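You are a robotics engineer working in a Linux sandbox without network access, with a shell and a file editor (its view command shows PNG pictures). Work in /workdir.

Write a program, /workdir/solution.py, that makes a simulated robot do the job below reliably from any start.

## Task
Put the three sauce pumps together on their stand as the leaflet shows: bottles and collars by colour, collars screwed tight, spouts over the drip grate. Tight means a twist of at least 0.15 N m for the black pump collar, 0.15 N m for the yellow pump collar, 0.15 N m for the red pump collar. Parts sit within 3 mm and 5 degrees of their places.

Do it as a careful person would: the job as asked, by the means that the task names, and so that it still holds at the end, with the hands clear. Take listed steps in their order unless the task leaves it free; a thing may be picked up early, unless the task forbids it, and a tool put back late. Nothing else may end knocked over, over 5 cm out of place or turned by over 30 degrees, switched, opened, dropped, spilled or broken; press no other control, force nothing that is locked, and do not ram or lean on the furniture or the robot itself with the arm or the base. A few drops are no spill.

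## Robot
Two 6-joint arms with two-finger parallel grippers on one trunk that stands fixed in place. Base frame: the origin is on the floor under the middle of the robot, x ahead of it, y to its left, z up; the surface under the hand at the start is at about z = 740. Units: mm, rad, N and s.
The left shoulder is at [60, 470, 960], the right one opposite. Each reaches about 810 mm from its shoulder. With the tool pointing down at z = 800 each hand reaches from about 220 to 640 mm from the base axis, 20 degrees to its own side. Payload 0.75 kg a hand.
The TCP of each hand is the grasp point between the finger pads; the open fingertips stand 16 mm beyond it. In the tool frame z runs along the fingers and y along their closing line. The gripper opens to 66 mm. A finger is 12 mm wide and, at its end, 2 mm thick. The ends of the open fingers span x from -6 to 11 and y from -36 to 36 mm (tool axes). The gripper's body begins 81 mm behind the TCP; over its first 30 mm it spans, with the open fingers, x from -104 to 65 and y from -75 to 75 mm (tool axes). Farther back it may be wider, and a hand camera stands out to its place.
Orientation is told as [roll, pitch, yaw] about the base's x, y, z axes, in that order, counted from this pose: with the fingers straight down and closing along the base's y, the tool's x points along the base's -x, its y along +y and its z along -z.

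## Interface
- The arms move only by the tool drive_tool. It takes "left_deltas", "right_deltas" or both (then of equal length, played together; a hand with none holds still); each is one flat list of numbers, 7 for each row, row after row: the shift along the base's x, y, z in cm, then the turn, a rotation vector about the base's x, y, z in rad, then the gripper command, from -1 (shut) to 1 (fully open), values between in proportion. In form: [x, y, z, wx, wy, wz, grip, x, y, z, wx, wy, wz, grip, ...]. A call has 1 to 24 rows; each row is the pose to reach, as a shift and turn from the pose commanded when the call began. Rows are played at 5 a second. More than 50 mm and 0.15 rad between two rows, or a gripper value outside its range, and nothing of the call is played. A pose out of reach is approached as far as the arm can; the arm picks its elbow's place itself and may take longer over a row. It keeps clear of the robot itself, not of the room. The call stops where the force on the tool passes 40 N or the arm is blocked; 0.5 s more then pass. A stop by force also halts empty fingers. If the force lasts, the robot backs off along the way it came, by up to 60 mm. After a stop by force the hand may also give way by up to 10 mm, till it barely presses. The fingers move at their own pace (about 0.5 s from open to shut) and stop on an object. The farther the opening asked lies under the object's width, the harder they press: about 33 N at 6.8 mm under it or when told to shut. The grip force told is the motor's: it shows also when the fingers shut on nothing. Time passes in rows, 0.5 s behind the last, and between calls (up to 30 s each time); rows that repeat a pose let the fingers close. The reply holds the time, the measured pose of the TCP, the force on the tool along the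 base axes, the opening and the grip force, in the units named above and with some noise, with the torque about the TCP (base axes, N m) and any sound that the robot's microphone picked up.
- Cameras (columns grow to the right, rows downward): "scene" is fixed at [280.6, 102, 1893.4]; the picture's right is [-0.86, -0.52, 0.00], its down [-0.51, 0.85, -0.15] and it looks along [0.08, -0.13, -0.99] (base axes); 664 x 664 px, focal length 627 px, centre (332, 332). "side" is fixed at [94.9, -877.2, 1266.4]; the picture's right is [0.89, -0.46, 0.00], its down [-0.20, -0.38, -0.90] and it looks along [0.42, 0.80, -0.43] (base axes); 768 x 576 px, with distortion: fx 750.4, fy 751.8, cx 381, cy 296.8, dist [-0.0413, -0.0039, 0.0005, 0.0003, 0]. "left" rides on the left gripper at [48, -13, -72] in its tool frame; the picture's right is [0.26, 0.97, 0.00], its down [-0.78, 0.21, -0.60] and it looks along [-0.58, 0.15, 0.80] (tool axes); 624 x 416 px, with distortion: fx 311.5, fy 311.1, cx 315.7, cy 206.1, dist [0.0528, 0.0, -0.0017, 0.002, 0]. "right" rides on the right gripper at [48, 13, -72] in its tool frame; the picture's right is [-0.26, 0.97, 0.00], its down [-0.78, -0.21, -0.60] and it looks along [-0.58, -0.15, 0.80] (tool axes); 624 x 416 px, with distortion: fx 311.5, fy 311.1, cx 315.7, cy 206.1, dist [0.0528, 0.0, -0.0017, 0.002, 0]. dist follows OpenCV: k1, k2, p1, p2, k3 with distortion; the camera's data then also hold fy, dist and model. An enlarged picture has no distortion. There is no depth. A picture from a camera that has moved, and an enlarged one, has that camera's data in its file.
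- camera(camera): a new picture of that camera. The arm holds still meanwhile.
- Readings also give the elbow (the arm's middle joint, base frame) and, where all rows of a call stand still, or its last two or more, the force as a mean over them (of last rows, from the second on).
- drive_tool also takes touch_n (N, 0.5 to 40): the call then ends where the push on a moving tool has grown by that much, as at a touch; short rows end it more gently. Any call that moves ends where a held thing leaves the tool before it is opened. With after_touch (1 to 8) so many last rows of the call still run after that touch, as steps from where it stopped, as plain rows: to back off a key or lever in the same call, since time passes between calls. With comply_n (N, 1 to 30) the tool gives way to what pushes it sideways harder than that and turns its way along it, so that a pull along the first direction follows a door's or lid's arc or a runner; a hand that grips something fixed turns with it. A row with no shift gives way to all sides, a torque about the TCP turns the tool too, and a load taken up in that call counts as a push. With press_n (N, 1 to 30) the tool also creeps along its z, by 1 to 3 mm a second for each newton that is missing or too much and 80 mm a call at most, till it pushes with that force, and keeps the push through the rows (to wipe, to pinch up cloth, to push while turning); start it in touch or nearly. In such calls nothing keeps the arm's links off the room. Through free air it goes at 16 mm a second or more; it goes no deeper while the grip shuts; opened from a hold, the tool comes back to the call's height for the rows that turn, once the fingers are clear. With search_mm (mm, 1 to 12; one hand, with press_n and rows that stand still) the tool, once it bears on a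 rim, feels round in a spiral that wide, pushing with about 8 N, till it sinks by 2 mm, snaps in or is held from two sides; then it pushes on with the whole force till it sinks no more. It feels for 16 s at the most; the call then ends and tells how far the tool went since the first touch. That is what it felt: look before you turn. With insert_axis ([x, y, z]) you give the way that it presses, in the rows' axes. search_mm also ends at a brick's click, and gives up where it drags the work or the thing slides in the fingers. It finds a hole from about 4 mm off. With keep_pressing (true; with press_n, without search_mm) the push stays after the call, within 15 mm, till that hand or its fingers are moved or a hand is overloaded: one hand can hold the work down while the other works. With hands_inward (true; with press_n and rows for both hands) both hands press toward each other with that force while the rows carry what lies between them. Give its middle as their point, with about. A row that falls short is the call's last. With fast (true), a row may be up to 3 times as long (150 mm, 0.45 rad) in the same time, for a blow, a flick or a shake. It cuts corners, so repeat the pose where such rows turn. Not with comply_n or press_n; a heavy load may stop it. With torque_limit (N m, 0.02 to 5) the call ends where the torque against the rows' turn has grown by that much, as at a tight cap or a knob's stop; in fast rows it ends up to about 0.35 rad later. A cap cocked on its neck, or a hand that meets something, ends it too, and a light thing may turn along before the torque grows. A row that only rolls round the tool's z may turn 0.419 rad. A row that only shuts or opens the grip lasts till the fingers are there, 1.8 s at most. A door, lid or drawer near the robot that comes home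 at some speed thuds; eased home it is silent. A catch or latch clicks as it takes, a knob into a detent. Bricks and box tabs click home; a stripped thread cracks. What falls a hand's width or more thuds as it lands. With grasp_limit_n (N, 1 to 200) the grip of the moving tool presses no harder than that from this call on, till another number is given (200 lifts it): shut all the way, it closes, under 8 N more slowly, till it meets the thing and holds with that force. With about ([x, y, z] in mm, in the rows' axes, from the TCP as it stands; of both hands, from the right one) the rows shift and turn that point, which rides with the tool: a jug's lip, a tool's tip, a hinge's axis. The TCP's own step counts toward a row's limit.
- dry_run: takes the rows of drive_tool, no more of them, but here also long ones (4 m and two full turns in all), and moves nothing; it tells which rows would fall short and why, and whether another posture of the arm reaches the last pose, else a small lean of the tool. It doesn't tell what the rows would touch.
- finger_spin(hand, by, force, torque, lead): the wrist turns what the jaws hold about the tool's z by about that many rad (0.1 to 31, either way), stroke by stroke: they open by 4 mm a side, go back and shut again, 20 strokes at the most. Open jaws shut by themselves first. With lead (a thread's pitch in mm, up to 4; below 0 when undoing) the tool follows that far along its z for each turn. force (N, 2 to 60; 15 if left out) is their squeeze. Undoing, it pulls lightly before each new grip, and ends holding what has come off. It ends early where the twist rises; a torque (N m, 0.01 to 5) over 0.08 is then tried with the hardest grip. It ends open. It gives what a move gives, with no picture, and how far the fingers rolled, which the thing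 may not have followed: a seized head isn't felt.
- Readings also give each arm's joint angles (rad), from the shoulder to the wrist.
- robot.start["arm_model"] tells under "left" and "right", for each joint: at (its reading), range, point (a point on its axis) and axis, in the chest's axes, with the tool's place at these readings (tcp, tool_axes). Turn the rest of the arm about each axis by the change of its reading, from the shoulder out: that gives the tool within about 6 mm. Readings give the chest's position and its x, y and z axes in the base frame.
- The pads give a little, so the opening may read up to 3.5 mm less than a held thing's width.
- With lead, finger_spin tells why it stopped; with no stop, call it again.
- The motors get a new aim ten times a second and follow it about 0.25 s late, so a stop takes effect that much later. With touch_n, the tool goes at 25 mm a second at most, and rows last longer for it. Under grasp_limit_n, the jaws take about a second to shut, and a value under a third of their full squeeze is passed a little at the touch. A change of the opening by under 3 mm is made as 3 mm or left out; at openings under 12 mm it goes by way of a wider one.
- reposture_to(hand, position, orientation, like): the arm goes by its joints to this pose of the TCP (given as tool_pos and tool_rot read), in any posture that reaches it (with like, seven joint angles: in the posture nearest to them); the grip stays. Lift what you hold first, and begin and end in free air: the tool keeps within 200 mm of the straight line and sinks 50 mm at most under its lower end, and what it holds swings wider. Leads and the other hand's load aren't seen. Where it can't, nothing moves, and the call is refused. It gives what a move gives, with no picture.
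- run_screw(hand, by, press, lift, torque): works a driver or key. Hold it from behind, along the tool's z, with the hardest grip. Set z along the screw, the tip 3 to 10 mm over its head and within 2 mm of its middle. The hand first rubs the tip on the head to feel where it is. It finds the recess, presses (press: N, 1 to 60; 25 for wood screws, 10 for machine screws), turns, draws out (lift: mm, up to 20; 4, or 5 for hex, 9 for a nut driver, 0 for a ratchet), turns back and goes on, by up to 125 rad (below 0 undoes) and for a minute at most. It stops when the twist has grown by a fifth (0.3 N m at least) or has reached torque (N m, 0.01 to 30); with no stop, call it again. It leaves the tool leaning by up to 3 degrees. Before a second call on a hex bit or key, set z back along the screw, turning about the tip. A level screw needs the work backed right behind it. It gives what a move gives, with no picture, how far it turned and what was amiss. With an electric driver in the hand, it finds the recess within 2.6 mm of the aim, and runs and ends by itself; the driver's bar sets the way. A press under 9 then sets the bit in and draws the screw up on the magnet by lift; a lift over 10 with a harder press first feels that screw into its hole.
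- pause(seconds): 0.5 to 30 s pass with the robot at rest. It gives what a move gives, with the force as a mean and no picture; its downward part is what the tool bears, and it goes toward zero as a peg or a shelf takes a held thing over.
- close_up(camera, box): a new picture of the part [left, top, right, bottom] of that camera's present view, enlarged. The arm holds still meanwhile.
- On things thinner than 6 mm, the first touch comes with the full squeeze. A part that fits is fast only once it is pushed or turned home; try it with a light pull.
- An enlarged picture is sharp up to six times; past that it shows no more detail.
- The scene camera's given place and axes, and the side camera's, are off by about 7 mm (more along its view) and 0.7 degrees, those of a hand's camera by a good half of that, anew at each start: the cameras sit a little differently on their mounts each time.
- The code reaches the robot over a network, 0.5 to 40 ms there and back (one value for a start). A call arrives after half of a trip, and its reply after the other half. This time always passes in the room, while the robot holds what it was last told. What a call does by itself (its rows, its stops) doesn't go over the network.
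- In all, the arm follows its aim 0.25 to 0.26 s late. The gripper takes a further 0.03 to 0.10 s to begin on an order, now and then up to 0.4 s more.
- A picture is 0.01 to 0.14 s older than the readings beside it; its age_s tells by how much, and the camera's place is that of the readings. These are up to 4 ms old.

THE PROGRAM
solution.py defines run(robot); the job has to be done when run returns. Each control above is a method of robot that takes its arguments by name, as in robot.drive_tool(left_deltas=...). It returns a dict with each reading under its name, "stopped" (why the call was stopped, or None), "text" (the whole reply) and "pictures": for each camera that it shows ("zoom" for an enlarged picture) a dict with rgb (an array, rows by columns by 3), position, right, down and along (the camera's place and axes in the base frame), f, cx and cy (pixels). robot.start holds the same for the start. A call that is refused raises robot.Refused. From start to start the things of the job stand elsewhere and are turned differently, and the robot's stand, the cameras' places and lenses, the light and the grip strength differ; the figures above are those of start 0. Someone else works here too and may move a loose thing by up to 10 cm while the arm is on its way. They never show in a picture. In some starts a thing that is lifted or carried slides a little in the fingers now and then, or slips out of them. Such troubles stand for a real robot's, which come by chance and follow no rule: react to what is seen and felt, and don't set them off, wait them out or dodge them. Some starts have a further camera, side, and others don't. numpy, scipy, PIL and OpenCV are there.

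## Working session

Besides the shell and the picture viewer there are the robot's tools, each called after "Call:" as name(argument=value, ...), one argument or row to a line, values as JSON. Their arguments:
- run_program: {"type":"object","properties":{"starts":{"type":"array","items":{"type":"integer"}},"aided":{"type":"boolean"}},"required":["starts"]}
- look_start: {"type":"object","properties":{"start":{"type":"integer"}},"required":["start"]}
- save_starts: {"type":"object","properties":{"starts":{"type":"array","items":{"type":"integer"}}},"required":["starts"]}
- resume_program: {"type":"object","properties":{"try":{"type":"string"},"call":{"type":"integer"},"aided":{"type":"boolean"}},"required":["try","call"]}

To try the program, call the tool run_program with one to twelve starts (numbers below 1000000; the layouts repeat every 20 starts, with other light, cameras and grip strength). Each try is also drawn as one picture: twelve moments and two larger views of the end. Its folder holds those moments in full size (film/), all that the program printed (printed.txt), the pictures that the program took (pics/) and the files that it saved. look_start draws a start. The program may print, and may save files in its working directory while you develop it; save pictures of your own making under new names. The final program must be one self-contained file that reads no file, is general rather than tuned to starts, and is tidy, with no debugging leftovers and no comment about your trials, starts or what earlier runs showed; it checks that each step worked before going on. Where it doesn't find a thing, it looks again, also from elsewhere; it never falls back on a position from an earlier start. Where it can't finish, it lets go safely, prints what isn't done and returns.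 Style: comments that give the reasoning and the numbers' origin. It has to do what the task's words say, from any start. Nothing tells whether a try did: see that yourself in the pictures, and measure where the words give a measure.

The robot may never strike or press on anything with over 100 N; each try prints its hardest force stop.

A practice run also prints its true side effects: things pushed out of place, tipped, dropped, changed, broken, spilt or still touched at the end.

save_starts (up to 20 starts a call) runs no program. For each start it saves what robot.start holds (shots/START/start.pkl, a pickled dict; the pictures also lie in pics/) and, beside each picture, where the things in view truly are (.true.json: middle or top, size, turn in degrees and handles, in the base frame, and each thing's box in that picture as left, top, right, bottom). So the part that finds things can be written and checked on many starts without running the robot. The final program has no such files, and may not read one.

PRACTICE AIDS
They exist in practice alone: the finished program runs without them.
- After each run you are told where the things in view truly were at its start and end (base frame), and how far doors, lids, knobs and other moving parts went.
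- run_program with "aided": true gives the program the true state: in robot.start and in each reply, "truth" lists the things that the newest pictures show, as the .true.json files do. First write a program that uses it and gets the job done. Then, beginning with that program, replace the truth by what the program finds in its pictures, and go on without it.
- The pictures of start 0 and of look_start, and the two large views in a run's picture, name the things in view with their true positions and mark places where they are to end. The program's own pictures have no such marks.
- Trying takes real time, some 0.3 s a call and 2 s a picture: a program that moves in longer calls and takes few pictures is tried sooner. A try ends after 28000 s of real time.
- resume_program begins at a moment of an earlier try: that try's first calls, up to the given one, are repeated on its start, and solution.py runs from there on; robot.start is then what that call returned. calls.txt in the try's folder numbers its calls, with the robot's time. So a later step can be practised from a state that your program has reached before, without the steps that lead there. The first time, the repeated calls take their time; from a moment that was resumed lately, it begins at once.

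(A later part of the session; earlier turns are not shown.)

```bash
cd /workdir; cat src/h_handling.py
```

```text
# ---------------------------------------------------------------------------
# Finding, taking and setting down loose things
# ---------------------------------------------------------------------------

def note(*words):
    pass


def show(name, pictures, shapes):
    pass


def checkpoint(job, name, **extra):
    pass


SPIN_REACH = 580.0  # from the shoulder's axis; the kinematics give 595 mm for a hand straight over a neck
ELBOW_ROOM = Shape([lathe((-1, 90), (1, 90))])


def untwisted(kind, T, like):
    """A round thing's pose, with the turn about its axis taken from another."""
    return T if kind.symmetry else pose(T[:3, 3], frame(T[:3, 2], like[:3, 0]))


class Handler:
    def __init__(self, robot):
        self.robot = robot
        self.arms = {hand: Arm(robot, hand) for hand in SIDE}
        self.scene = SceneCamera(robot)
        self.world = self.planner = None

    def prepare(self):
        follow_together({arm: [parked(hand)] for hand, arm in self.arms.items()})
        calibration = Calibration(self.scene, self.arms)
        calibration.run()
        self.world = World(self.scene, calibration.leaflet())
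        self.planner = Planner(self.world, self.arms)
        follow_together({arm: [parked(hand)] for hand, arm in self.arms.items()})

    def take_stock(self):
        """Find everything. The leaflet leaves the hands' heights open by a few mm; the stand's block settles them."""
        self.survey()
        for arm in self.arms.values():
            self.look_at(self.world.stand, [arm])
            arm.base_at_stand = arm.base

    def survey(self):
        self.planner.park(*self.arms.values())
        self.world.survey(self.scene.tiles(*EVERYWHERE), [arm.load for arm in self.arms.values()])
        note("survey", " ".join(f"{t.name}:{'-' if t.T is None else round(float(t.score), 2)}" for t in self.world.things[1:] if not t.fitted))

    def look_around(self, thing):
        """Seek a thing that the scene camera does not show with the hands' cameras, field by field."""
        world, kind = self.world, thing.kind
        fields = [np.array([x, y, TABLE]) for x in (320, 520, 720) for y in range(-500, 600, 200)]
        for field in sorted(fields, key=lambda field: norm(field[:2] - thing.zone.mean(0))):
            arm = self.arms["left" if field[1] > 0 else "right"]
            q, _ = self.planner.viewpoint(arm, field + block((-70, 70), (-70, 70), [10]), 280, 0.3)
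            if q is not None:
                self.planner.travel(arm, q)
                views = [from_above([picture], field[:2] - 230, field[:2] + 230, scale) for picture in [arm.picture(field, 140)] for scale in (2.0, 1.0)]
                world.find(views, [thing], field[:2] + [[-110], [110]], [*kind.rests, *kind.odd_rests], 0.33)
                note("look around", field, thing.T is not None and (thing.middle, thing.score))
                if thing.T is not None:
                    thing.score = 0.0
                    return
        world.doubted.clear()
        raise Trouble(f"no {thing.name} is in sight")

    def in_the_way(self, looker, *but):
        """All that may hide something from this hand's camera, except its own fingers."""
        loads = [arm.load for arm in self.arms.values()]
        held = [(arm.load.shape, arm.carried) for arm in self.arms.values() if arm.load and arm.load not in but]
        return self.world.shapes(*loads, *but) + held + self.planner.other(looker).body()[:4]

    def registered(self, looker, hosts, mouth, point, half):
        """A picture, moved along with the arm that took it so that the hosts are where it shows
        them; None if it does not show them. The cameras point up to a degree off; that turn is
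        kept for the next picture from nearly the same posture."""
        picture = looker.picture(point, half)
        q, R = looker.aim
        moved = min(np.abs(looker.q - q).max() / 0.3, 1) ** 0.5
        picture.move(turn_about(mouth, R if moved < 1 else np.eye(3)))
        for host in hosts:
            shape, others, first = host.kind.landmark, self.in_the_way(looker, host), host is hosts[0]
            if first:
                T = fit(shape, host.T, [picture], freedom(0.5 + 2.5 * moved, 0.002 + 0.01 * moved), others)
            else:
                T = polish(shape, host.T, [picture], freedom([0.5, 0.5, 0.2], 0.0005), others, (1.0, 0.7, 0.5, 0.4))
            score, M = picture.agreement(shape, T, others), host.T @ inverse(T)
            note("  register", looker.hand, host.name, round(score, 2), apply(M, mouth) - mouth, rotvec(M[:3, :3]) * 57)
            if first and score < 0.25:
                show("unregistered", [picture], [(shape, T)])
                return None
            if score >= 0.25:
                picture.move(M)
                looker.base = looker.base + apply(M, mouth) - mouth
        looker.base_at_stand = looker.base
        looker.aim = looker.q, picture.T[:3, :3] @ (looker.tool @ looker.mount)[:3, :3].T
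        return picture

    def miss(self, thing):
        self.world.doubted.append((thing.kind, thing.middle))
        thing.lose()
        raise Trouble(f"the {thing.name} is not where it was seen")

    def look_at(self, thing, arms):
        """Find how a loose thing lies by close pictures from two sides, or three if these leave doubt
        (for the stand, which lies flat, one does), all taken by the hand that has the best first view."""
        world, planner, shape = self.world, self.planner, thing.kind.landmark
        middle, pictures, score = world.low_middle(thing), [], 0.0
        marks = apply(thing.T, shape.core[:12]) + middle - thing.middle
        # What lies on a fitted bottle or on the stand is measured against that.
        hosts = [host for host in (*[world.fitted(BOTTLE, pump) for pump in POCKETS], world.stand)
                 if host and host is not thing and clearance([(shape, thing.T)], [(host.shape, host.T)], 5, 0) < 5][:1]
        for slant in 0.55, 0.7, 0.2:
            sights = [unit(middle - picture.eye) for picture in pictures]
            q, _, arm = min([(*planner.viewpoint(arm, marks, 130 + shape.radius, slant, unlike=sights, but=thing), arm) for arm in arms],
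                            key=lambda view: view[1])
            if q is None:
                raise Trouble(f"no hand can get a close look at the {thing.name}")
            planner.travel(arm, q)
            registered = hosts and self.registered(arm, hosts, middle, middle, max(shape.radius + 25, 65))
            pictures.append(registered or arm.picture(middle, shape.radius + 25))
            arms, others = [arm], world.shapes(thing) + planner.other(arm).body()
            if thing is world.stand:
                score, T = matched(STAND, thing.T, pictures, freedom([4, 4, 3], [0.003, 0.003, 0.03]), others)
            elif len(pictures) > 1:
                score, T = world.identify(thing, pictures, others)
            if score > 0.33:
                break
        note("look", thing.name, arm.hand, len(pictures), round(score, 2), apply(T, shape.middle), T[:3, 2], gap(thing.T, T) * [1, 1, 1, 57, 57, 57])
        show("look", pictures, [(shape, T)])
        if score < 0.2:
            self.miss(thing)
        # The hand's frame is tied to the scene camera's here, so that what lies around is where the hand
        # expects it. Of a difference in height, more than half comes from the depth in the close views.
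        off, thing.score = world.tie(thing, T) if thing.score else (np.zeros(3), 0.0)
        own = off * [1, 1, 1 if thing is world.stand else 0.4]
        note("  tie", off, round(thing.score, 2), arm.base - SHOULDER[arm.hand])
        if thing.score > 0.25 and norm(off) < 6.5 and norm(arm.base + own - SHOULDER[arm.hand]) < 10:
            arm.base, T = arm.base + own, shifted(T, off)
            for picture in pictures:
                picture.move(pose(own))
        else:
            thing.score = 0.0
        if thing is not world.stand:
            thing.T, thing.guesses = levelled(thing.kind, T), [T]
        return pictures

    def recheck(self, arm, thing, earlier):
        """A last look, from where the hand goes in: there it errs as it will at the grasp. The
        earlier pictures, if they are this hand's, add the depth."""
        kind, earlier = thing.kind, [picture for picture in earlier if picture.hand == arm.hand]
        picture = arm.picture(thing.middle, kind.shape.radius + 18)
        others = self.world.shapes(thing) + self.planner.other(arm).body()
        spread = looseness(kind, thing.T, [2, 2, 1.5] if earlier else [4, 4, 2], 1.0)
        score, T = matched(kind, thing.T, [picture], spread, others)
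        if kind in LONG:
            score = min(score, picture.agreement(kind.token, T, others))
        note("recheck", thing.name, round(score, 2), gap(thing.T, T) * [1, 1, 1, 57, 57, 57])
        show("recheck", [picture], [(kind.landmark, T)])
        if score < 0.18:
            self.miss(thing)
        T = polish(kind.landmark, T, [picture, *earlier], spread, others, doubt=1.0)
        note("  both", gap(thing.T, T) * [1, 1, 1, 57, 57, 57])
        thing.T = untwisted(kind, T, thing.T)

    def take(self, plan, pictures):
        arm, thing = plan.arm, plan.thing
        tool = thing.T @ plan.entry
        note("take", thing.name, arm.hand, "cost", round(plan.cost, 2), "tool", tool[:3, 3], tool[:3, 2], "grasp", plan.grasp[:3, 3], plan.opening, round(norm(gap(plan.entry, plan.grasp)[3:]), 2))
        arm.opening = plan.opening
        self.planner.travel(arm, posture(arm.base, backed(tool, APPROACH)))
        self.recheck(arm, thing, pictures)
        tool = thing.T @ plan.entry
        arm.straight(backed(tool, 14), pace=0.4)
        left = arm.close_in(tool, TIP, tool[:3, 2], stride=3)
        note("  miss", round(left, 1), gap(arm.tool, tool))
        if left > 4:
            self.draw_back(arm)
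            thing.lose()
            raise Trouble(f"the fingers are held back {left:.0f} mm before the {thing.name}")
        if left > 0.7:  # fingertips that bear on something would drag as they close
            arm.nudge(np.r_[-(arm.pressing @ tool[:3, 2] + 1) * tool[:3, 2], 0, 0, 0])
        arm.grip(0)
        note("  width", arm.width, "of", plan.width)
        thing.score = 0.0
        # The pads give by 1 to 3.5 mm.
        if not max(plan.width - 3.6, EMPTY) < arm.width < plan.width + 2.5:
            thing.lose()
            raise Trouble(f"the fingers shut to {arm.width} mm on the {thing.name}, not to {plan.width}")
        # Closing has drawn the thing into the middle between the fingers.
        off = inverse(tool) @ arm.tool
        arm.load, arm.grasp, arm.held = thing, plan.grasp @ shifted(off, -Y * off[1, 3]), arm.width

    def lift(self, arm):
        """Straight up, till what the hand holds is clear of what it lay in."""
        around = self.world.shapes(arm.load)
        height = next((h for h in APPROACH + 10 * np.arange(10)
                       if clearance([(arm.load.shape, shifted(arm.carried, Z * h))], around, 6) >= 6), APPROACH)
        if path := arm.line(shifted(arm.tool, Z * height)):
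            arm.follow(path, pace=0.4)
        else:
            arm.rise(height)

    def let_go(self, arm, sweep=False):
        """Open as wide as there is room, so that no finger drags the thing along, and draw back. In a sweep
        the thing, loose between the fingers, is first pushed to both sides, and drops off a rim that it rests on."""
        thing, width = arm.load, arm.width
        arm.relax()
        thing.loose_at(arm.carried)
        arm.load = None
        if sweep:
            arm.grip(min(width + 6, OPEN), grasp_limit_n=200)
            arm.wiggle(np.outer([3, 6, 6, 3, 0, -3, -6, -6, -3, 0, 0], unit(arm.tool[:3, 1] * [1, 1, 0])))
        for opening in np.minimum(width + np.array([20, 15, 10]), OPEN):
            if all(self.planner.hand_fits(arm, backed(arm.tool, back), opening, self.world.shapes(thing)) for back in (0, 20, APPROACH)):
                break
        arm.grip(opening, grasp_limit_n=200)
        self.draw_back(arm)

    def draw_back(self, arm):
        if path := arm.line(backed(arm.tool, APPROACH)) or arm.line(backed(arm.tool, 20)):
            arm.follow(path, pace=0.4)

    def set_down(self, arm, target):
        """It may roll or tip over once it is let go, so it is found anew."""
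        part = arm.load
        self.planner.travel(arm, posture(arm.base, shifted(target, Z * APPROACH) @ arm.grasp))
        arm.straight(shifted(target, Z * 10) @ arm.grasp, pace=0.4)
        arm.close_in(shifted(target, Z * -4) @ arm.grasp, stride=3, touch=6)
        self.let_go(arm)
        part.lose()
        self.survey()

    def put_aside(self, arm):
        """Set the load down on the table: flat if the hand can, else as it is held."""
        part = arm.load
        part.T = arm.carried
        for rests in part.kind.rests[:part.kind.flat], [part.T[2, :3]]:
            stops, costs = self.planner.stops(part, rests)
            target = self.planner.best_target(arm, stops, APPROACH, costs)
            if target is not None:
                return self.set_down(arm, target)
        raise Trouble(f"the {part.name} cannot be set down as it is held")

    def regrasp(self, part, targets=None, lift=0, keep_out=(), pictures=None):
        """Lay a part down elsewhere; or first, the one that is in the hand's way."""
        pictures = pictures or self.look_at(part, self.arms.values())
        plan = self.planner.plan_by_table(part, targets, lift, keep_out)
        if plan is None:
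            other = self.planner.hindrance(part, keep_out)
            note("hindrance", other.name)
            pictures = self.look_at(other, self.arms.values())
            plan = self.planner.plan_by_table(other, None, 0, [*keep_out, (ELBOW_ROOM, pose(part.middle))])
        if plan is None:
            raise Trouble(f"the {part.name} is hemmed in")
        self.take(plan, pictures)
        self.lift(plan.arm)
        self.set_down(plan.arm, plan.target)

    # -- the stand -----------------------------------------------------------

    def reach_to_necks(self, T):
        necks = apply(T, [(*at, 0) for at in POCKETS.values()])
        return np.min([norm((necks - arm.base)[:, :2], axis=1) for arm in self.arms.values()], 0).max()

    def corridor(self, T):
        start = self.world.stand.T
        return [(STAND.shape, nudged(start, gap(start, T) * share)) for share in np.linspace(0.2, 1, 5)]

    def left_reaches(self, T, tilt):
        """Whether the hand on whose side the gutter and the grate lie reaches their place at this tilt or less."""
        grasps = GUTTER.grasps()[0]
        tools = T @ pose([0, GUTTER_Y, PLATE]) @ grasps[grasps[:, 2, 2] < -np.cos(tilt)]
        return workable(posture(self.arms["left"].base, tools), 0.12).any()

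    def stand_place(self, final):
        """Where to draw the stand, and the parts that lie in its way; None if it can stay. In its final
        place each neck must come under a hand that points straight down, for only so can a collar be spun.
        Before that it matters more that the left hand can put the gutter in. The nearer, the less
        turned and the easier to reach, the better."""
        world, here, places = self.world, self.world.stand.T, []
        too_far, one_handed = (np.inf, 0) if final else (2.5, 6)
        options = [((too_far if self.reach_to_necks(here) > SPIN_REACH else 0) + one_handed * (not self.left_reaches(here, 0.55)), None, [])]
        if options[0][0] == 0:
            return None, []
        for dx, dy, turn in itertools.product(np.arange(0, -250, -10), np.arange(-150, 151, 10), np.arange(-0.3, 0.31, 0.1)):
            T = nudged(here, [dx, dy, 0, 0, 0, turn])
            reach, overhang = self.reach_to_necks(T), -apply(inverse(world.front) @ T, STAND.shape.corners)[:, 0].min()
            cost = too_far + 0.5 if reach > SPIN_REACH - 8 else max(reach - 555, 0) / 25
            if cost < np.inf and overhang < 40:
                cost += np.hypot(dx, dy) / 100 + 3 * abs(turn) + max(overhang, 0) / 10 + (one_handed + 1) * (not self.left_reaches(T, 0.4))
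                places.append((cost, T))
        # A part is to be passed at 12 mm; or if it is nearer already, at a little more than now.
        rooms = {part: 2 + clearance([(part.shape, part.T)], [(STAND.shape, here)], 10, 0)
                 for part in world.parts if part.T is not None and not part.fitted}
        for cost, T in sorted(places, key=lambda place: place[0]):
            if len(options) < 60 and clearance([(STAND.shape, shifted(T, Z))], world.shapes(world.stand, *world.parts), 8, 0) >= 8:
                blockers = [part for part, room in rooms.items() if clearance([(part.shape, part.T)], self.corridor(T), room, 0) < room]
                options.append((cost + 1.5 * len(blockers) + self.planner.whim(T[:2, 3] / 40), T, blockers))
        cost, T, blockers = min(options, key=lambda option: option[0])
        if cost == np.inf:
            raise Trouble("there is no room for the stand within the hands' reach")
        return T, blockers

    def place_stand(self, final):
        for _ in range(12):
            T, blockers = self.stand_place(final)
            if T is None:
                return
            note("stand to", T[:3, 3], gap(self.world.stand.T, T), self.reach_to_necks(T), [b.name for b in blockers])
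            if blockers:
                self.regrasp(blockers[self.planner.mishaps % len(blockers)], keep_out=self.corridor(T))
            else:
                self.draw_stand(T)
        raise Trouble("the stand does not come near enough")

    def draw_stand(self, T):
        """The stand is too heavy to lift, but slides when it is drawn by a wall between its pockets.
        A hand that has to lie flat to reach it may bring it only part of the way."""
        stand, shares = self.world.stand, np.array([1, 0.75, 0.5, 0.3])
        legs = np.array([nudged(stand.T, gap(stand.T, T) * share) for share in shares])
        plan = self.planner.plan(stand, legs, extra=2 * (shares < 1) + 2 * (1 - shares))
        if plan is None:
            raise Trouble("no hand can draw the stand nearer")
        arm = plan.arm
        self.take(plan, self.look_at(stand, [arm]))
        goal = pose([*plan.target[:2, 3], arm.carried[2, 3]], plan.target[:3, :3]) @ arm.grasp
        arm.straight(goal, pace=0.3)
        for _ in range(3):  # the soft arm stays behind its command by what it takes to draw the stand
            if norm(gap(arm.tool, goal)[:2]) > 4:
                arm.nudge(gap(arm.tool, goal) * [1, 1, 0, 0, 0, 0.5], rows=3)
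        note("  drawn", gap(arm.tool, goal))
        self.let_go(arm)
        stand.lose()
        self.survey()
        note("stand at", stand.T[:3, 3], heading(stand.T[:3, 0]), self.reach_to_necks(stand.T))
```

```bash
cd /workdir; cat src/g_planning.py
```

```text
# ---------------------------------------------------------------------------
# Choosing grasps, viewpoints and ways that keep clear of everything
# ---------------------------------------------------------------------------

APPROACH = 45.0  # the straight way in to a grasp and out of it

# Ways to look at a point: the distance as a multiple of the best one, the angle from the vertical, the
# bearing and the camera's roll. The point is put 0.3 rad above the picture's middle, clear of the fingers.
VIEWS = np.array([(far, lean, rz(bearing) @ ry(-lean) @ -Z, pose(R=rz(bearing) @ ry(-lean) @ frame(-Z, -Y) @ rz(roll) @ rx(-0.3)))
                  for far, lean, bearing, roll
                  in itertools.product((1, 1.25, 1.6, 2.1), np.arange(0.1, 1.4, 0.16), np.arange(0, 6.2, 0.26), (-0.7, 0, 0.7))],
                 [("far", float), ("lean", float), ("sight", float, 3), ("camera", float, (4, 4))])


@dataclasses.dataclass
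class Plan:
    arm: Arm
    thing: Thing
    entry: np.ndarray   # the tool's pose in the thing's frame as the fingers go in,
    grasp: np.ndarray   # and once they have closed
    width: float
    opening: float      # on the way in
    target: np.ndarray  # the thing's pose at the end
    cost: float


def sample(costs, count):
    """The indices of so many of the finite costs: most of the cheapest, and ever fewer of the dearer."""
    order = np.argsort(costs)[:np.isfinite(costs).sum()]
    return order if len(order) <= count else order[np.unique(np.int_(np.linspace(0, 1, count) ** 2 * (len(order) - 1)))]


class Planner:
    def __init__(self, world, arms):
        self.world, self.arms = world, arms
        self.mishaps = 0  # in the present step

    def whim(self, *features):
        """After mishaps, a smooth random cost over the options, so that the next try goes otherwise."""
        chance, features = np.random.default_rng(self.mishaps), np.concatenate(features, -1)
        return 0.2 * min(self.mishaps, 4) * (1 + np.sin(features @ chance.normal(0, 2, features.shape[-1]) + chance.uniform(0, 2 * np.pi)))

    def other(self, arm):
        return next(a for a in self.arms.values() if a is not arm)

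    def obstacles(self, *but):
        return [*self.world.shapes(*but), (TRUNK, np.eye(4))]

    def hand_fits(self, arm, tool, opening, obstacles, care=1.0):
        """With full care the fingers come no nearer than 1 mm, and the rest of the arm, which nothing
        watches, no nearer than 8 mm. With half of it the fingers may graze."""
        forearm, near = links(arm.base, posture(arm.base, tool))[0], 3 * care - 2
        return (clearance(fingers(tool, opening), obstacles, near) >= near
                and clearance([(PALM, tool), (ARM_TUBE, forearm)], obstacles, 8 * care) >= 8 * care)

    def effort(self, arm, tools, widths, obstacles, lift=APPROACH, care=1.0):
        """What it costs to have the hand about these widths at these poses: strain, tilt, and a closing
        line that is not level. It is infinite where the hand does not fit, or the arm could not draw back and lift."""
        q = posture(arm.base, tools)
        cost = (strain(q, 0.16 * care - 0.04) + 0.5 * np.arccos(np.clip(-tools[..., 2, 2], -1, 1)) ** 2 + 3 * np.abs(tools[..., 2, 1])
                + self.whim(tools[..., :3, 2], tools[..., :3, 1] / 2))
        good = np.isfinite(cost)
        for others in backed(tools, APPROACH), shifted(tools, Z * lift):
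            p = posture(arm.base, others[good])
            good[good] = workable(p, 0.16 * care - 0.08) & (np.abs(p - q[good]).max(-1) < 1.3 - 0.4 * care)
        good[good] = may_fit(tools[good], np.broadcast_to(widths, good.shape)[good] + 4.5, obstacles, 3 * care - 2)
        return np.where(good, cost, np.inf)

    def opening_for(self, arm, thing, T, tool, grasp, width, spread, care):
        """The widest opening at which the hand gets in to a thing that lies at T; None if there is none,
        or if the closing fingers, or the thing as they turn it, would meet something else."""
        around, own = self.obstacles(thing), [(thing.kind.body, T)]
        lying = clearance([(thing.shape, T)], around, 0)
        if self.hand_fits(arm, tool, width, around, care) and clearance([(thing.shape, tool @ inverse(grasp))], around, 0) > lying - 2:
            for spare in 10, 7, 1.5 + 3 * care:
                opening = min(spread + 2 * spare, OPEN)
                if all(self.hand_fits(arm, backed(tool, back), opening, around + own, care) for back in (0, 12, 28, APPROACH)):
                    return opening
        return None

    def room_at(self, arm, thing, target, grasp, width, care):
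        """Whether the hand can set the thing down there, open and draw back."""
        around, tool = self.obstacles(thing), target @ grasp
        return all(self.hand_fits(arm, T, min(width + (4.5 if thing.kind in LONG else 8), OPEN), around, care)
                   for T in (tool, backed(tool, 20), backed(tool, APPROACH), shifted(tool, Z * APPROACH)))

    def ways_in(self, kind, T, daring):
        """Grasps of a thing that lies at T: the tool's poses on the way in, and in the thing's frame once the
        fingers have closed, the width then and the spread before, and the costs. Daring adds the odd grips,
        and draws random variants: pointed between the steps, up to 3 mm off the middle of the pads, and up
        to 60 degrees askew, so that the closing fingers (14 mm wide) turn the thing."""
        grasps, widths, costs = kind.grasps(daring > 0)
        if not daring:
            return T @ grasps, grasps, widths, widths, costs
        chance = np.random.default_rng([self.mishaps, daring])
        some = chance.integers(len(grasps), size=min(60 * len(grasps), 60000))
        lean, aside, twist = chance.uniform(-1, 1, (3, len(some))) * [[0.09], [3], [rad(60)]]
        twist *= chance.random(len(some)) < 0.6
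        grasps = backed(grasps[some], -12)
        grasps[:, :3, :3] = grasps[:, :3, :3] @ Rotation.from_rotvec(np.outer(lean, Y)).as_matrix()
        grasps = shifted(grasps, grasps[:, :3, 0] * aside[:, None])
        tools = T @ grasps
        tools[:, :3, :3] = Rotation.from_rotvec(np.outer(twist, Z)).as_matrix() @ tools[:, :3, :3]
        spreads = (widths[some] + 14 * np.abs(np.sin(twist))) / np.cos(twist)
        costs = np.where(spreads < OPEN - 8, costs[some] + 2 * np.abs(twist) + np.abs(aside) / 6, np.inf)
        return backed(tools, 12), backed(grasps, 12), widths[some], spreads, costs

    def plan(self, thing, targets, lift=APPROACH, extra=0.0, start=None, daring=0):
        """The cheapest way to take a thing and bring it to one of these poses from lift above; extra
        is a cost for each of them. None if there is no way. Daring 2 also halves the margins."""
        start, around, care = thing.T if start is None else start, self.obstacles(thing), 0.5 if daring > 1 else 1.0
        tools, grasps, widths, spreads, own = self.ways_in(thing.kind, start, daring)
        options, extra = [], np.broadcast_to(extra, len(targets))
        targets, extra = targets[np.isfinite(extra)], extra[np.isfinite(extra)]
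        for arm in self.arms.values():
            picks = self.effort(arm, tools, spreads, around, care=care) + own + self.whim(grasps[:, :3, 3] / 30)
            chosen = sample(picks, 150000 // (len(targets) + 1))
            costs = picks[chosen, None] + self.effort(arm, targets @ grasps[chosen, None], widths[chosen, None], around, lift) + extra
            options += [(row[k], arm, g, k) for g, row in zip(chosen, costs) for k in np.argsort(row)[:6] if row[k] < np.inf]
        openings, best, checks = {}, None, 0
        for cost, arm, g, k in sorted(options, key=lambda option: option[0]):
            if (best and cost > best.cost) or checks > (150 if best else 600):
                break
            if (arm, g) not in openings:
                openings[arm, g] = self.opening_for(arm, thing, start, tools[g], grasps[g], widths[g], spreads[g], care)
                checks += 1
            if (opening := openings[arm, g]) is None:
                continue
            cost += 0.12 * (min(spreads[g] + 20, OPEN) - opening)
            if not best or cost < best.cost:
                checks += 1
                if self.room_at(arm, thing, targets[k], grasps[g], widths[g], 1.0):
                    best = Plan(arm, thing, inverse(start) @ tools[g], grasps[g], widths[g], opening, targets[k], cost)
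        return best

    def best_target(self, arm, targets, lift, extra=0.0):
        """Which of these poses the hand best brings its load to as it is held; None if it can to none."""
        for care in 1.0, 0.5:
            costs = self.effort(arm, targets @ arm.grasp, arm.width, self.obstacles(arm.load), lift, care) + extra
            for k in sample(costs, 200):
                if self.room_at(arm, arm.load, targets[k], arm.grasp, arm.width, care):
                    return targets[k]
        return None

    def stops(self, thing, rests, keep_out=()):
        """Poses in which a thing can be left on the table or the plain board, and their costs: it needs 20 mm of
        room all round and is best off with 45, and near is better than far. Room is read off a map with cells of 5 mm."""
        world = self.world
        corner, size = world.front @ pose([*BARE[0], 0]), np.ptp(BARE, axis=0)
        free = np.pad(np.ones(np.int_(size / 5) - 2, np.uint8), 1)
        for shape, T in [*world.shapes(thing), *keep_out]:
            for hull in shape.hulls:
                outline = cv2.convexHull(np.int32(apply(inverse(corner) @ T, hull.points)[:, 1::-1] / 5).copy())
                cv2.drawContours(free, [outline], 0, 0, 1 if shape is BOARD.shape else cv2.FILLED)
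        places = apply(corner, block(np.arange(0, size[0], 25), np.arange(0, size[1], 25), [2]))
        places = places[world.in_sight(places)]
        if world.board.T is not None:
            places[:, 2] += 8 * (BOARD.shape.distance(apply(inverse(world.board.T), places)) < 0)
        lies = np.array([levelled(thing.kind, T) for up in rests for T in resting(thing.kind, up, (0, 0), rad(10 if thing.shape.radius > 100 else 20), True)])
        poses = np.concatenate([shifted(lies, place - Z * TABLE) for place in places])
        local = inverse(corner) @ poses
        points = thing.shape.skin[::len(thing.shape.skin) // 60] @ local[:, :2, :3].transpose(0, 2, 1) + local[:, None, :2, 3]
        i, j = np.clip(np.int_(points / 5), 0, np.subtract(free.shape, 1)).T
        room = 5 * cv2.distanceTransform(free, cv2.DIST_L2, 3)[i, j].min(0)
        costs = np.where(room < 20, np.inf, np.maximum(45 - room, 0) / 25 + norm(poses[:, :3, 3] - thing.middle, axis=1) / 1000)
        # Those that both hands can reach are few, and get a sample of their own.
        shared = np.all([norm((poses[:, :3, 3] - arm.base)[:, :2], axis=1) < 680 for arm in self.arms.values()], 0)
        ranks = costs + self.whim(poses[:, :2, 3] / 100)
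        chosen = np.union1d(sample(ranks, 900), sample(np.where(shared, ranks, np.inf), 900))
        if not len(chosen):
            raise Trouble(f"there is no room to set the {thing.name} down")
        return poses[chosen], costs[chosen]

    def plan_by_table(self, thing, targets, lift, keep_out=()):
        """A way to set a thing down on the table so that it can then be brought to one of the targets,
        with as little daring as it takes. Failing that, or with no targets, so that it is easy to take."""
        kind, around = thing.kind, self.obstacles(thing)
        stops, costs = self.stops(thing, kind.rests[:kind.flat], keep_out)
        grasps, widths, own = kind.grasps()
        easy, onward = np.full((2, len(stops)), np.inf)
        for arm in self.arms.values():
            ends = own if targets is None else own + self.effort(arm, targets @ grasps[:, None], widths[:, None], around, lift).min(1)
            for least, bases in (easy, own), (onward, ends):
                some = sample(bases, 200)
                picks = self.effort(arm, shifted(stops, Z * -2)[:, None] @ grasps[some], widths[some], around) + bases[some]
                np.minimum(least, picks.min(1, initial=np.inf), out=least)
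        for daring in range(3):
            for _ in range(5):
                plan = self.plan(thing, stops, extra=costs + onward, daring=daring)
                if plan is None:
                    break
                if targets is None or self.plan(thing, targets, lift, start=shifted(plan.target, Z * -2)):
                    return plan
                onward[np.abs((stops - plan.target) * [50, 50, 50, 1]).max((1, 2)) < 40] = np.inf
        # A thing that is upside down is best laid on its side, from where it can be stood up.
        plans = (self.plan(thing, stops, extra=costs + easy - stops[:, 2, 2], daring=daring) for daring in range(3))
        return next(filter(None, plans), None)

    def hindrance(self, thing, keep_out):
        """The nearest loose part without which a hand could take a thing."""
        others = [part for part in self.world.parts if part is not thing and part.T is not None and not part.fitted]
        for other in sorted(others, key=lambda part: norm(part.middle - thing.middle) - part.shape.radius)[:3]:
            with supposing(other, None):
                helps = self.plan_by_table(thing, None, 0, keep_out)
            if helps and self.plan_by_table(other, None, 0, keep_out):
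                return other
        raise Trouble(f"no hand can take the {thing.name} as it lies")

    def viewpoint(self, arm, marks, distance, slant, across=None, unlike=(), but=None, steep=False):
        """A posture from which the hand's camera sees most of these points, and its cost: from about
        this distance and angle from the vertical, and 45 degrees or more from the directions unlike.
        With across it is at right angles to that direction if it can be, and beside the other arm.
        A steep one is within 25 degrees of the vertical."""
        point, other = marks.mean(0), self.other(arm).body()
        loads, beside = [a.load for a in self.arms.values()], other * (across is not None)
        obstacles, screens = self.obstacles(*loads), self.world.shapes(*loads, but) + other[:4]
        far, lean, sights = VIEWS["far"], VIEWS["lean"], VIEWS["sight"]
        tools = shifted(VIEWS["camera"], point - sights * distance * far[:, None]) @ inverse(arm.mount)
        q = posture(arm.base, tools)
        costs = strain(q) + 1.5 * far + 1.5 * np.abs(lean - slant) + 0.25 * np.abs(q - arm.q).max(1) + self.whim(sights)
        costs += sum(17 * np.maximum(sights @ direction - 0.7, 0) for direction in unlike)
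        costs[steep & (lean > rad(25))] = np.inf
        if across is not None:
            costs += 2.5 * (sights @ across) ** 2
        best = None, np.inf
        for k in np.argsort(np.nan_to_num(costs, nan=np.inf))[:700]:
            if not costs[k] < best[1]:
                break
            cost = costs[k] + 5 * hidden(marks, (tools[k] @ arm.mount)[:3, 3], screens).mean()
            if cost < best[1] and clearance(arm.body(q[k]), obstacles, 25) >= 25 and clearance(arm.body(q[k]), beside, 60) >= 60:
                best = q[k], cost
        return best

    def route(self, arm, q, obstacles):
        """Corners of a clear way to a posture: straight if it can be, else lifted by the shoulder,
        else folded in between. It keeps 20 mm from everything, or failing that, as much as it can."""
        ends, tight = [arm.q, q], []
        margins = [clearance(arm.body(end), obstacles, 20) for end in ends]
        for rank, (level, fold) in enumerate([*itertools.product((0, 800, 860, 920, 980), [0]), *itertools.product((0, 860, 980), (0.5, 1))]):
            lows = [min(lowest(shape, T) for shape, T in arm.body(end)[1:]) for end in ends]
            first, last = (end - np.eye(6)[1] * min(max(level - low, 0) / norm(forward(0, end)[:2, 3]), 0.8) for end, low in zip(ends, lows))
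            corners = [first, *[end + fold * (parked(arm.hand) - end) * [0, 1, 1, 0, 0, 0] for end in (first, last) if fold], last, q]
            path = along([arm.q, *corners])
            way = np.cumsum(norm(np.diff([forward(0, p)[:3, 3] for p in path], axis=0, prepend=[forward(0, arm.q)[:3, 3]]), axis=1))
            # Near its ends the way cannot be wider than they are.
            needed = np.minimum(20, np.minimum(margins[0] + 0.2 * way, margins[1] + 0.2 * (way[-1] - way)) - 2)
            gaps = np.array([clearance(arm.body(p), obstacles, least) for p, least in zip(path, needed)])
            if np.all(gaps >= needed):
                return corners
            if gaps.min() > min(*margins, 8) - 4:
                tight.append(((needed - gaps).sum() + rank, corners))
        return min(tight, key=lambda option: option[0])[1] if tight else None

    def travel(self, arm, q):
        """Go to a posture, after parking the other arm if it is in the way."""
        other = self.other(arm)
        corners = self.route(arm, q, self.obstacles(arm.load))
        if corners is None:
            raise NoWay(f"no clear way for the {arm.hand} arm")
        if any(clearance(arm.body(p), other.body(), 35, 0) < 35 for p in along([arm.q, *corners])):
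            if other.load:
                corners = self.route(arm, q, self.obstacles(arm.load, other.load) + other.body())
            else:
                self.park(other)
        if corners is None:
            raise NoWay(f"no way for the {arm.hand} arm past the other")
        arm.make_sure()
        arm.follow(corners)

    def park(self, *arms):
        """Where no way is clear by the model, the arm is lifted first."""
        moves = {}
        for arm in arms:
            if np.abs(arm.q - parked(arm.hand)).max() > 0.1:
                corners = self.route(arm, parked(arm.hand), self.obstacles(arm.load) + self.other(arm).body())
                moves[arm] = corners or [arm.q - np.eye(6)[1] * 0.4, parked(arm.hand)]
        if moves:
            follow_together(moves)


def along(corners):
    """Joint vectors between these corners, so close that no part of the hand moves more than 25 mm."""
    reach = np.array([650, 650, 500, 220, 220, 120])
    return [q for a, b in zip(corners, corners[1:]) for q in np.linspace(a, b, 2 + int(norm((b - a) * reach) / 25))[1:]]
```

```bash
cd /workdir; cat dev/b1.py dev/end.py dev/j2.py dev/lg.sh dev/ins.py; ls runs/053_start111/ runs/053_start111/state; grep -n "def " src/c_vision.py
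```

```text
from off import *
import re
ims=[]
sel=[('101',[620,716,718,763,783]),('103',[698,813,838,902,904,962,964,990,1065]),('105',[637,765]),('108',[721,785,787,833,835]),('111',[983,1028,1030,1095]),('112',[649,712,733]),('114',[1244,1680]),('115',[676,768,770,820,841])]
for s,ns in sel:
    for n in ns:
        f=glob.glob(f'/workdir/runs/053_start{s}/show/{n:04d}_bore.pkl')[0]
        d=pickle.load(open(f,'rb')); b,fo,c,T,bl=d['pics'][0]; P=Picture(cv2.imdecode(b,1),fo,c,T); M=d['shapes'][0][1]; mouth=apply(M,Z*93)
        u=P.pixels(mouth); k=P.scale(mouth)*10
        im=cv2.warpAffine(P.rgb,np.array([[100/k,0,100-u[0]*100/k],[0,100/k,100-u[1]*100/k]]),(200,200),flags=cv2.INTER_CUBIC)
        im=np.uint8(255*(im/255)**.7); cv2.putText(im,f'{s}/{n} {angle(P.eye-mouth,Z):.2f} {k/10:.1f}',(2,14),0,.45,(0,255,0),1); ims.append(im)
while len(ims)%9: ims.append(0*ims[0])
cv2.imwrite('/workdir/pics/a.png',np.vstack([np.hstack(ims[k:k+9]) for k in range(0,len(ims),9)])[:,:,::-1])
import sys,glob,pickle,numpy as np
def rz(a): return np.array([[np.cos(a),-np.sin(a),0],[np.sin(a),np.cos(a),0],[0,0,1]])
for run in sys.argv[1:]:
  for f in sorted(glob.glob(f'/workdir/runs/{run}*/end.pkl')):
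    t=pickle.load(open(f,'rb')); S=[i for i in t if i['name']=='sauce stand'][0]
    print('==',f.split('/')[-2])
    o=[]
    for i in t:
        p=rz(-np.radians(S['yaw']))@(np.subtract(i['centre'],[*S['centre'][:2],740]))
        if any(k in i['name'] for k in('gutter','grate','bottle','collar','pump')): o.append(f"{i['name'].replace('pump ','').replace('sauce ','').replace('drip ','')}({p[0]:.0f},{p[1]:.0f},{p[2]:.0f} y{(i['yaw']-S['yaw']+180)%360-180:.0f} t{i['tilt']})")
    print(' '.join(o))
import glob
def run(robot):
    run_,call=open('/workdir/dev/resume.txt').read().split()[:2]
    f=sorted(glob.glob(f'/workdir/runs/{run_}/state/{int(call):04d}_*.pkl'))[0]
    job,e=begin(robot,f); A=job.arms; name=f.split('_')[-1][:-4]
    try:
        if name in('prepare',): job.persist(job.take_stock)
        if name in('prepare','stock'): job.persist(job.place_stand)
        for _ in range(2):
            for kind,pump in job.open_steps():
                job.persist(job.fit_part,kind,pump); checkpoint(job,f'{kind.name}-{pump}')
            job.persist(job.review)
            if not job.open_steps(): break
    except Trouble as t: note('GIVEUP',t)
    job.leave(); note('END',[(k.name,p) for k,p in job.open_steps()]); verdict(job)
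#!/bin/bash
# dev/lg.sh RUN from to [width] : compact log between two call numbers
awk -v a=$2 -v b=$3 '{n=substr($1,2)+0; if ($1 ~ /^\[/) keep=(n>=a && n<=b); if (keep) print}' /workdir/runs/$1/log.txt | grep -v -e '  register' -e '  locate' -e '  base' -e '  both' -e '  resync' -e '  miss' -e '  seated' | sed -e 's/ t[0-9]* c[0-9]*\]/]/' -e 's/  */ /g' | cut -c1-${4:-150}
import sys,re,glob
for run in sys.argv[1:]:
  for f in sorted(glob.glob(f'/workdir/runs/{run}*/log.txt')):
    out=[];cur=None;t0=0
    for l in open(f):
        m=re.match(r'\[(\d+) t(\d+) c\d+\]\s+(\S+)(.*)',l)
        if not m: continue
        n,t,k,rest=m.groups()
        if k=='take': out.append('\n  %s@%s'%(' '.join(rest.split(' cost')[0].split()),n))
        elif k=='down': out.append('d'+rest.split()[0])
        elif k=='rub': out.append('r'+rest.split()[0])
        elif k=='depth': out.append('D'+rest.strip())
        elif k=='TROUBLE': out.append('!'+rest.split('[')[0].replace(' fit_part','')[:40])
        elif k=='check' and 'spout' in rest: out.append('S'+rest.split()[3])
        elif k=='check': out.append('c'+re.search(r'-?\d\.\d+',rest).group())
        elif k=='CHECKPOINT' and '-' in rest: out.append('OK t'+t)
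    print('==',f.split('/')[-2],' '.join(out))
runs/053_start111/:
calls.txt
end.pkl
film
film.png
log.txt
pics
printed.txt
show
solution.py
state
trace.txt

runs/053_start111/state:
0024_prepare.pkl
0044_take_stock.pkl
0064_above.pkl
0086_in.pkl
0093_gutter-None.pkl
0114_above.pkl
0134_in.pkl
0183_above.pkl
0205_in.pkl
0212_grate-None.pkl
0300_above.pkl
0441_in.pkl
0446_bottle-black.pkl
0465_above.pkl
0579_in.pkl
0584_bottle-yellow.pkl
0603_above.pkl
0713_in.pkl
0718_bottle-red.pkl
0744_above.pkl
0778_in.pkl
0784_barrel-black.pkl
0841_above.pkl
0870_in.pkl
0876_barrel-yellow.pkl
0894_above.pkl
0926_in.pkl
0931_barrel-red.pkl
0954_above.pkl
0975_in.pkl
0983_spring-black.pkl
1001_above.pkl
1019_in.pkl
1028_spring-yellow.pkl
1049_above.pkl
1087_in.pkl
1095_spring-red.pkl
1114_above.pkl
1151_in.pkl
1248_collar-black.pkl
1266_above.pkl
1289_in.pkl
1349_collar-yellow.pkl
1367_above.pkl
1385_in.pkl
1443_collar-red.pkl
1462_above.pkl
1491_in.pkl
1517_head-black.pkl
1537_above.pkl
1577_in.pkl
1602_head-yellow.pkl
1624_above.pkl
1695_in.pkl
1720_head-red.pkl
24:    def __init__(self, rgb, focal, centre, T, blockers=()):
34:    def of(cls, shot, T, blockers=()):
39:    def eye(self):
42:    def pixels(self, points):
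46:    def rays(self, pixels):
50:    def on_plane(self, pixels, point, normal=Z):
54:    def scale(self, point):
58:    def inside(self, pixels, border=0):
61:    def box(self, point=None, half=None):
69:    def around(self, point, half):
78:    def tinted(self, tint, pixels):
85:    def soft(self):
89:    def edges(self):
102:    def nearest(self):
127:    def striped(self, point):
139:    def at(self, layer, points):
143:    def visible(self, shape, T, others, count):
152:    def outline(self, shape, T, others=(), count=240):
159:    def move(self, M):
163:    def agreement(self, shape, T, others=()):
179:    def evidence(self, shape, T, others=()):
184:    def offsets(self, pixels, normals, reach):
201:def hidden(points, eye, others):
212:def peak(before, at, after):
217:def told_pose(shot):
223:def freedom(shift, turn, axes=np.eye(3)):
230:def looseness(kind, T, shift, swing, most=0.2):
238:def stepped(shape, T, step):
244:def direction_bins(normals):
248:def search(shape, T, pictures, spread, others=()):
282:def polish(shape, origin, pictures, spread, others=(), reaches=(1.5, 1.0, 0.7, 0.5, 0.4), doubt=0.0, lead=np.zeros(6)):
313:def fit(shape, T, pictures, spread, others=()):
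321:def matched(kind, guess, pictures, spread, others):
331:def from_above(pictures, low, high, scale):
349:def resting(kind, up, at, step, all_round=False):
359:def spot(view, kind, tint, rests, at, half, count):
379:    def cells_of(pixels):
```

```bash
cd /workdir; sed -n 1,200p src/c_vision.py
```

```text
# ---------------------------------------------------------------------------
# Pictures, and fitting shapes to their edges
# ---------------------------------------------------------------------------

BINS = 8  # edges are told apart by their direction, in steps of 22.5 degrees
PROBES = np.array([[0.3, 0.6, 0.85, 1.35], [0.2, 0.3, 0.5, -1.0]])  # sizes of a coil's outline, and what stripes count there

# By brightness, green over red and blue over green, each 1 for the table. The bounds lie
# between the values that the things show in light and in shade.
TINTS = {"yellow": lambda r, gr, bg: (bg < 0.38) & (gr > 0.62),
         "red": lambda r, gr, bg: gr < 0.47,
         "black": lambda r, gr, bg: (r < 0.42) & (gr > 0.83) & (bg > 0.75),
         "dull": lambda r, gr, bg: (r < 0.85) & (gr > 0.83) & (bg > 0.75),  # black that mirrors the lamp
         "wood": lambda r, gr, bg: (gr > 0.6) & (gr < 0.87) & (bg > 0.45) & (bg < 0.83),
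         "grey": lambda r, gr, bg: (r > 0.3) & (gr > 0.87) & (bg > 0.82),
         "any": lambda r, gr, bg: r > 0}


class Picture:
    """A picture without distortion, and the pose of its camera (x right, y down, z along)."""

    def __init__(self, rgb, focal, centre, T, blockers=()):
        self.rgb, self.focal, self.centre, self.T = rgb, focal, np.asarray(centre, float), T
        self.size = np.array(rgb.shape[1::-1])
        self.blockers = list(blockers)  # shapes and poses of the grippers when it was taken
        self.known = []                 # shapes and poses whose own edges are accounted for,
        self.covered = []               # and those that account for all edges within them
        self.white = None               # the table's colour as this camera shows it
        self.stripes = {}               # by scale, where it shows fine stripes

    @classmethod
    def of(cls, shot, T, blockers=()):
        # The robot counts from the corner of the first pixel, the arrays from its middle.
        return cls(np.ascontiguousarray(shot["rgb"], np.uint8), shot["f"], [shot["cx"] - 0.5, shot["cy"] - 0.5], T, blockers)

    @property
    def eye(self):
        return self.T[:3, 3]

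    def pixels(self, points):
        p = (np.asarray(points) - self.eye) @ self.T[:3, :3]
        return p[..., :2] / np.maximum(p[..., 2:], 1e-3) * self.focal + self.centre

    def rays(self, pixels):
        d = (np.asarray(pixels, float) - self.centre) / self.focal
        return np.concatenate([d, np.ones_like(d[..., :1])], -1) @ self.T[:3, :3].T

    def on_plane(self, pixels, point, normal=Z):
        d = self.rays(pixels)
        return self.eye + d * ((point - self.eye) @ normal / (d @ normal))[..., None]

    def scale(self, point):
        """Pixels per mm at that point."""
        return self.focal / max((point - self.eye) @ self.T[:3, 2], 1.0)

    def inside(self, pixels, border=0):
        return np.all((pixels >= border) & (pixels <= self.size - 1 - border), -1)

    def box(self, point=None, half=None):
        """The box for an enlargement about a point. Past six times it would show nothing more."""
        if point is None:
            return [0, 0, *self.size.tolist()]
        reach = np.clip(half * self.scale(point) / self.size[1], 1 / 12, 1 / 2) * self.size
        middle = np.clip(self.pixels(point) + 0.5, reach, self.size - reach)
        return np.r_[middle - reach, middle + reach].tolist()

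    def around(self, point, half):
        """The part that shows half (mm) to all sides of a point."""
        corners = self.pixels(point + half * unit(block((-1, 0, 1), (-1, 0, 1), (-1, 0, 1))) @ self.T[:3, :3].T)
        low = np.clip(corners.min(0), 0, self.size - 16).astype(int)
        high = np.clip(corners.max(0), low + 16, self.size).astype(int)
        part = Picture(self.rgb[low[1]:high[1], low[0]:high[0]], self.focal, self.centre - low, self.T, self.blockers)
        part.known, part.covered, part.white = self.known, self.covered, self.white
        return part

    def tinted(self, tint, pixels):
        """Whether these pixels have that tint, judged by their ratios to the table's colour."""
        at = np.clip(pixels + 0.5, 0, self.size - 1).astype(int)
        r, g, b = np.moveaxis((self.soft[at[..., 1], at[..., 0]] + 4) / self.white, -1, 0)
        return TINTS[tint](r, g / r, b / g)

    def soft(self):
        return cv2.GaussianBlur(self.rgb.astype(np.float32), (0, 0), 1.0)

    def edges(self):
        """Strength (in units of the grain) and direction of the steepest change of colour.
        The logarithm makes edges in shadow count as much as those in the light, and taking
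        off the surroundings' mean leaves out soft shadows and the wood's figure."""
        level = np.log(self.soft + 25)
        gx, gy = cv2.Sobel(level, -1, 1, 0, scale=1 / 8), cv2.Sobel(level, -1, 0, 1, scale=1 / 8)
        xx, yy, xy = (cv2.transform(a * b, np.full((1, 3), 1 / 3)) for a, b in ((gx, gx), (gy, gy), (gx, gy)))
        strength = np.sqrt((xx + yy) / 2 + np.hypot((xx - yy) / 2, xy))
        grain = 1.4 * np.percentile(strength[::3, ::3], 25) + 0.001
        strength = np.maximum(strength - 0.7 * cv2.GaussianBlur(strength, (0, 0), 2.5), 0) / grain
        return strength, np.arctan2(2 * xy, xx - yy) / 2

    def nearest(self):
        """For each direction, how many quarter pixels it is to the next such edge."""
        strength, turn = self.edges
        parts = [np.int16(np.minimum(strength, 200) * 100 * f(turn)) for f in (np.cos, np.sin)]
        thin = cv2.Canny(*parts, 130, 260, L2gradient=True) > 0
        for shape, T in self.known:
            middle = apply(T, shape.middle)
            if self.inside(self.pixels(middle), -shape.radius * self.scale(middle)):
                points, normals = self.outline(shape, T, count=int(25 * shape.radius))
                wide = 1.3 * self.scale(middle)
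                u, v = np.clip(self.pixels(points)[:, None, None] + 0.5 + normals[:, None, None] * np.arange(-wide, wide, 0.7)[:, None]
                               + normals[:, None, None, ::-1] * [1, -1] * np.linspace(-wide, wide, 5)[:, None, None],
                               0, self.size - 1).astype(int).T
                along = np.abs(np.cos(turn[v, u]) * normals[:, 0] + np.sin(turn[v, u]) * normals[:, 1]) > 0.9
                thin[v[along], u[along]] = False
        cover = np.zeros(thin.shape, np.uint8)
        for shape, T in self.covered:
            for hull in shape.hulls:
                rim = cv2.convexHull(np.int32(self.pixels(apply(T, hull.points)) + 0.5))
                cv2.polylines(cv2.fillConvexPoly(cover, rim, 1), [rim], True, 1, int(2 * self.scale(T[:3, 3])) + 1)
        thin &= cover == 0
        lower = np.floor(turn * (BINS / np.pi)).astype(np.int8) % BINS
        return np.array([cv2.convertScaleAbs(cv2.distanceTransform(
            np.uint8(~(thin & ((lower == k) | (lower == (k - 1) % BINS)))), cv2.DIST_L2, 3), alpha=4) for k in range(BINS)])

    def striped(self, point):
        """From 0 to 1, where there are stripes as fine as a coil's at that distance: closing them
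        over and opening them up, both by the coil's pitch of 3 mm, give different pictures."""
        pitch = int(3 * self.scale(point)) | 1
        if pitch not in self.stripes:
            level = cv2.GaussianBlur(np.log(self.rgb.astype(np.float32) + 25), (0, 0), max(pitch / 20, 0.6))
            disc = cv2.getStructuringElement(cv2.MORPH_ELLIPSE, (pitch, pitch))
            depth = (cv2.morphologyEx(level, cv2.MORPH_CLOSE, disc) - cv2.morphologyEx(level, cv2.MORPH_OPEN, disc)).mean(2)
            grain = np.median(depth[::3, ::3])
            self.stripes[pitch] = cv2.GaussianBlur(np.clip((depth - 1.5 * grain) / (0.06 + grain), 0, 1), (0, 0), pitch / 5)
        return self.stripes[pitch]

    def at(self, layer, points):
        u, v = np.moveaxis(np.clip(self.pixels(points) + 0.5, 0, self.size - 1).astype(int), -1, 0)
        return layer[v, u]

    def visible(self, shape, T, others, count):
        """Those of so many edge points (base frame) that show, and the edges' normals in the picture."""
        points, along = shape.outline(apply(inverse(T), self.eye), count)
        points, along = apply(T, points), along @ T[:3, :3].T
        seen = self.inside(self.pixels(points), 3)
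        seen[seen] = ~hidden(points[seen], self.eye, [*self.blockers, *others])
        points, along = points[seen], along[seen]
        return points, unit(self.pixels(points + 0.1 * along) - self.pixels(points))[:, ::-1] * [1, -1]

    def outline(self, shape, T, others=(), count=240):
        """The same, with more points where little of the shape shows."""
        points, normals = self.visible(shape, T, others, count)
        if 0 < len(points) < 0.35 * count:
            return self.visible(shape, T, others, int(count * min(0.45 * count / len(points), 5)))
        return points, normals

    def move(self, M):
        """Correct the pose of the camera, and so of the fingers beside it."""
        self.T, self.blockers = M @ self.T, [(shape, M @ T) for shape, T in self.blockers]

    def agreement(self, shape, T, others=()):
        """The share of the visible outline that lies on edges, beyond what would by chance;
        for a coil, how much more striped it is within than around."""
        points, normals = self.outline(shape, T, others, 300)
        middle = apply(T, shape.middle)
        if len(points) < 50:
            return 0.0
        if shape.ribbed:
            return self.at(self.striped(middle), middle + (points - middle) * PROBES[0, :, None, None]).mean(1) @ PROBES[1]
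        scale = self.scale(middle)
        aside = np.array([0, -3.5, -2, 2, 3.5])[:, None, None] * max(scale, 2)
        at = np.clip(self.pixels(points) + aside * normals + 0.5, 0, self.size - 1).astype(int)
        near = self.nearest[direction_bins(normals), at[..., 1], at[..., 0]] / 4
        on = np.exp(-0.5 * (near / np.hypot(1.1, 0.3 * scale)) ** 2).mean(1)
        return on[0] - 0.6 * on[1:].mean()

    def evidence(self, shape, T, others=()):
        """The agreement, weighted so that of two poses the one that explains more edges wins."""
        length = len(self.visible(shape, T, others, 300)[0]) / 300 * shape.showing(apply(inverse(T), self.eye))[-1]
        return self.agreement(shape, T, others) * min(length / shape.radius / (5 if shape.ribbed else 9), 1.5) ** 0.4

    def offsets(self, pixels, normals, reach):
        """How far along each normal the most telling edge within reach lies, and how clear it is."""
        steps = np.arange(-np.ceil(reach) - 2, np.ceil(reach) + 3)
        at = (pixels[:, None] + normals[:, None] * steps[:, None]).astype(np.float32)
        sideways = (normals[:, None, ::-1] * [1.5, -1.5]).astype(np.float32)
        colours = sum(cv2.remap(self.soft, at + k * sideways, None, cv2.INTER_LINEAR, borderMode=cv2.BORDER_REPLICATE)
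                      for k in (-1, 0, 1))
        change = norm(colours[:, 2:] - colours[:, :-2], axis=-1)
        strength, turn = (cv2.remap(layer, at[:, 2:-2], None, cv2.INTER_NEAREST) for layer in self.edges)
        agree = np.abs(np.cos(turn) * normals[:, :1] + np.sin(turn) * normals[:, 1:]) > 0.88
        tops = (change[:, 1:-1] >= change[:, 2:]) & (change[:, 1:-1] > change[:, :-2]) & agree & (strength > 0.7)
        clear = tops * strength / (strength + 1.5)
        exact = steps[2:-2] + peak(change[:, :-2], change[:, 1:-1], change[:, 2:])
        best = np.arange(len(pixels)), (clear * np.exp(-2 * np.minimum((exact / reach) ** 2, 20))).argmax(1)
        return np.where(clear[best] > 0, exact[best], 0), clear[best]
```

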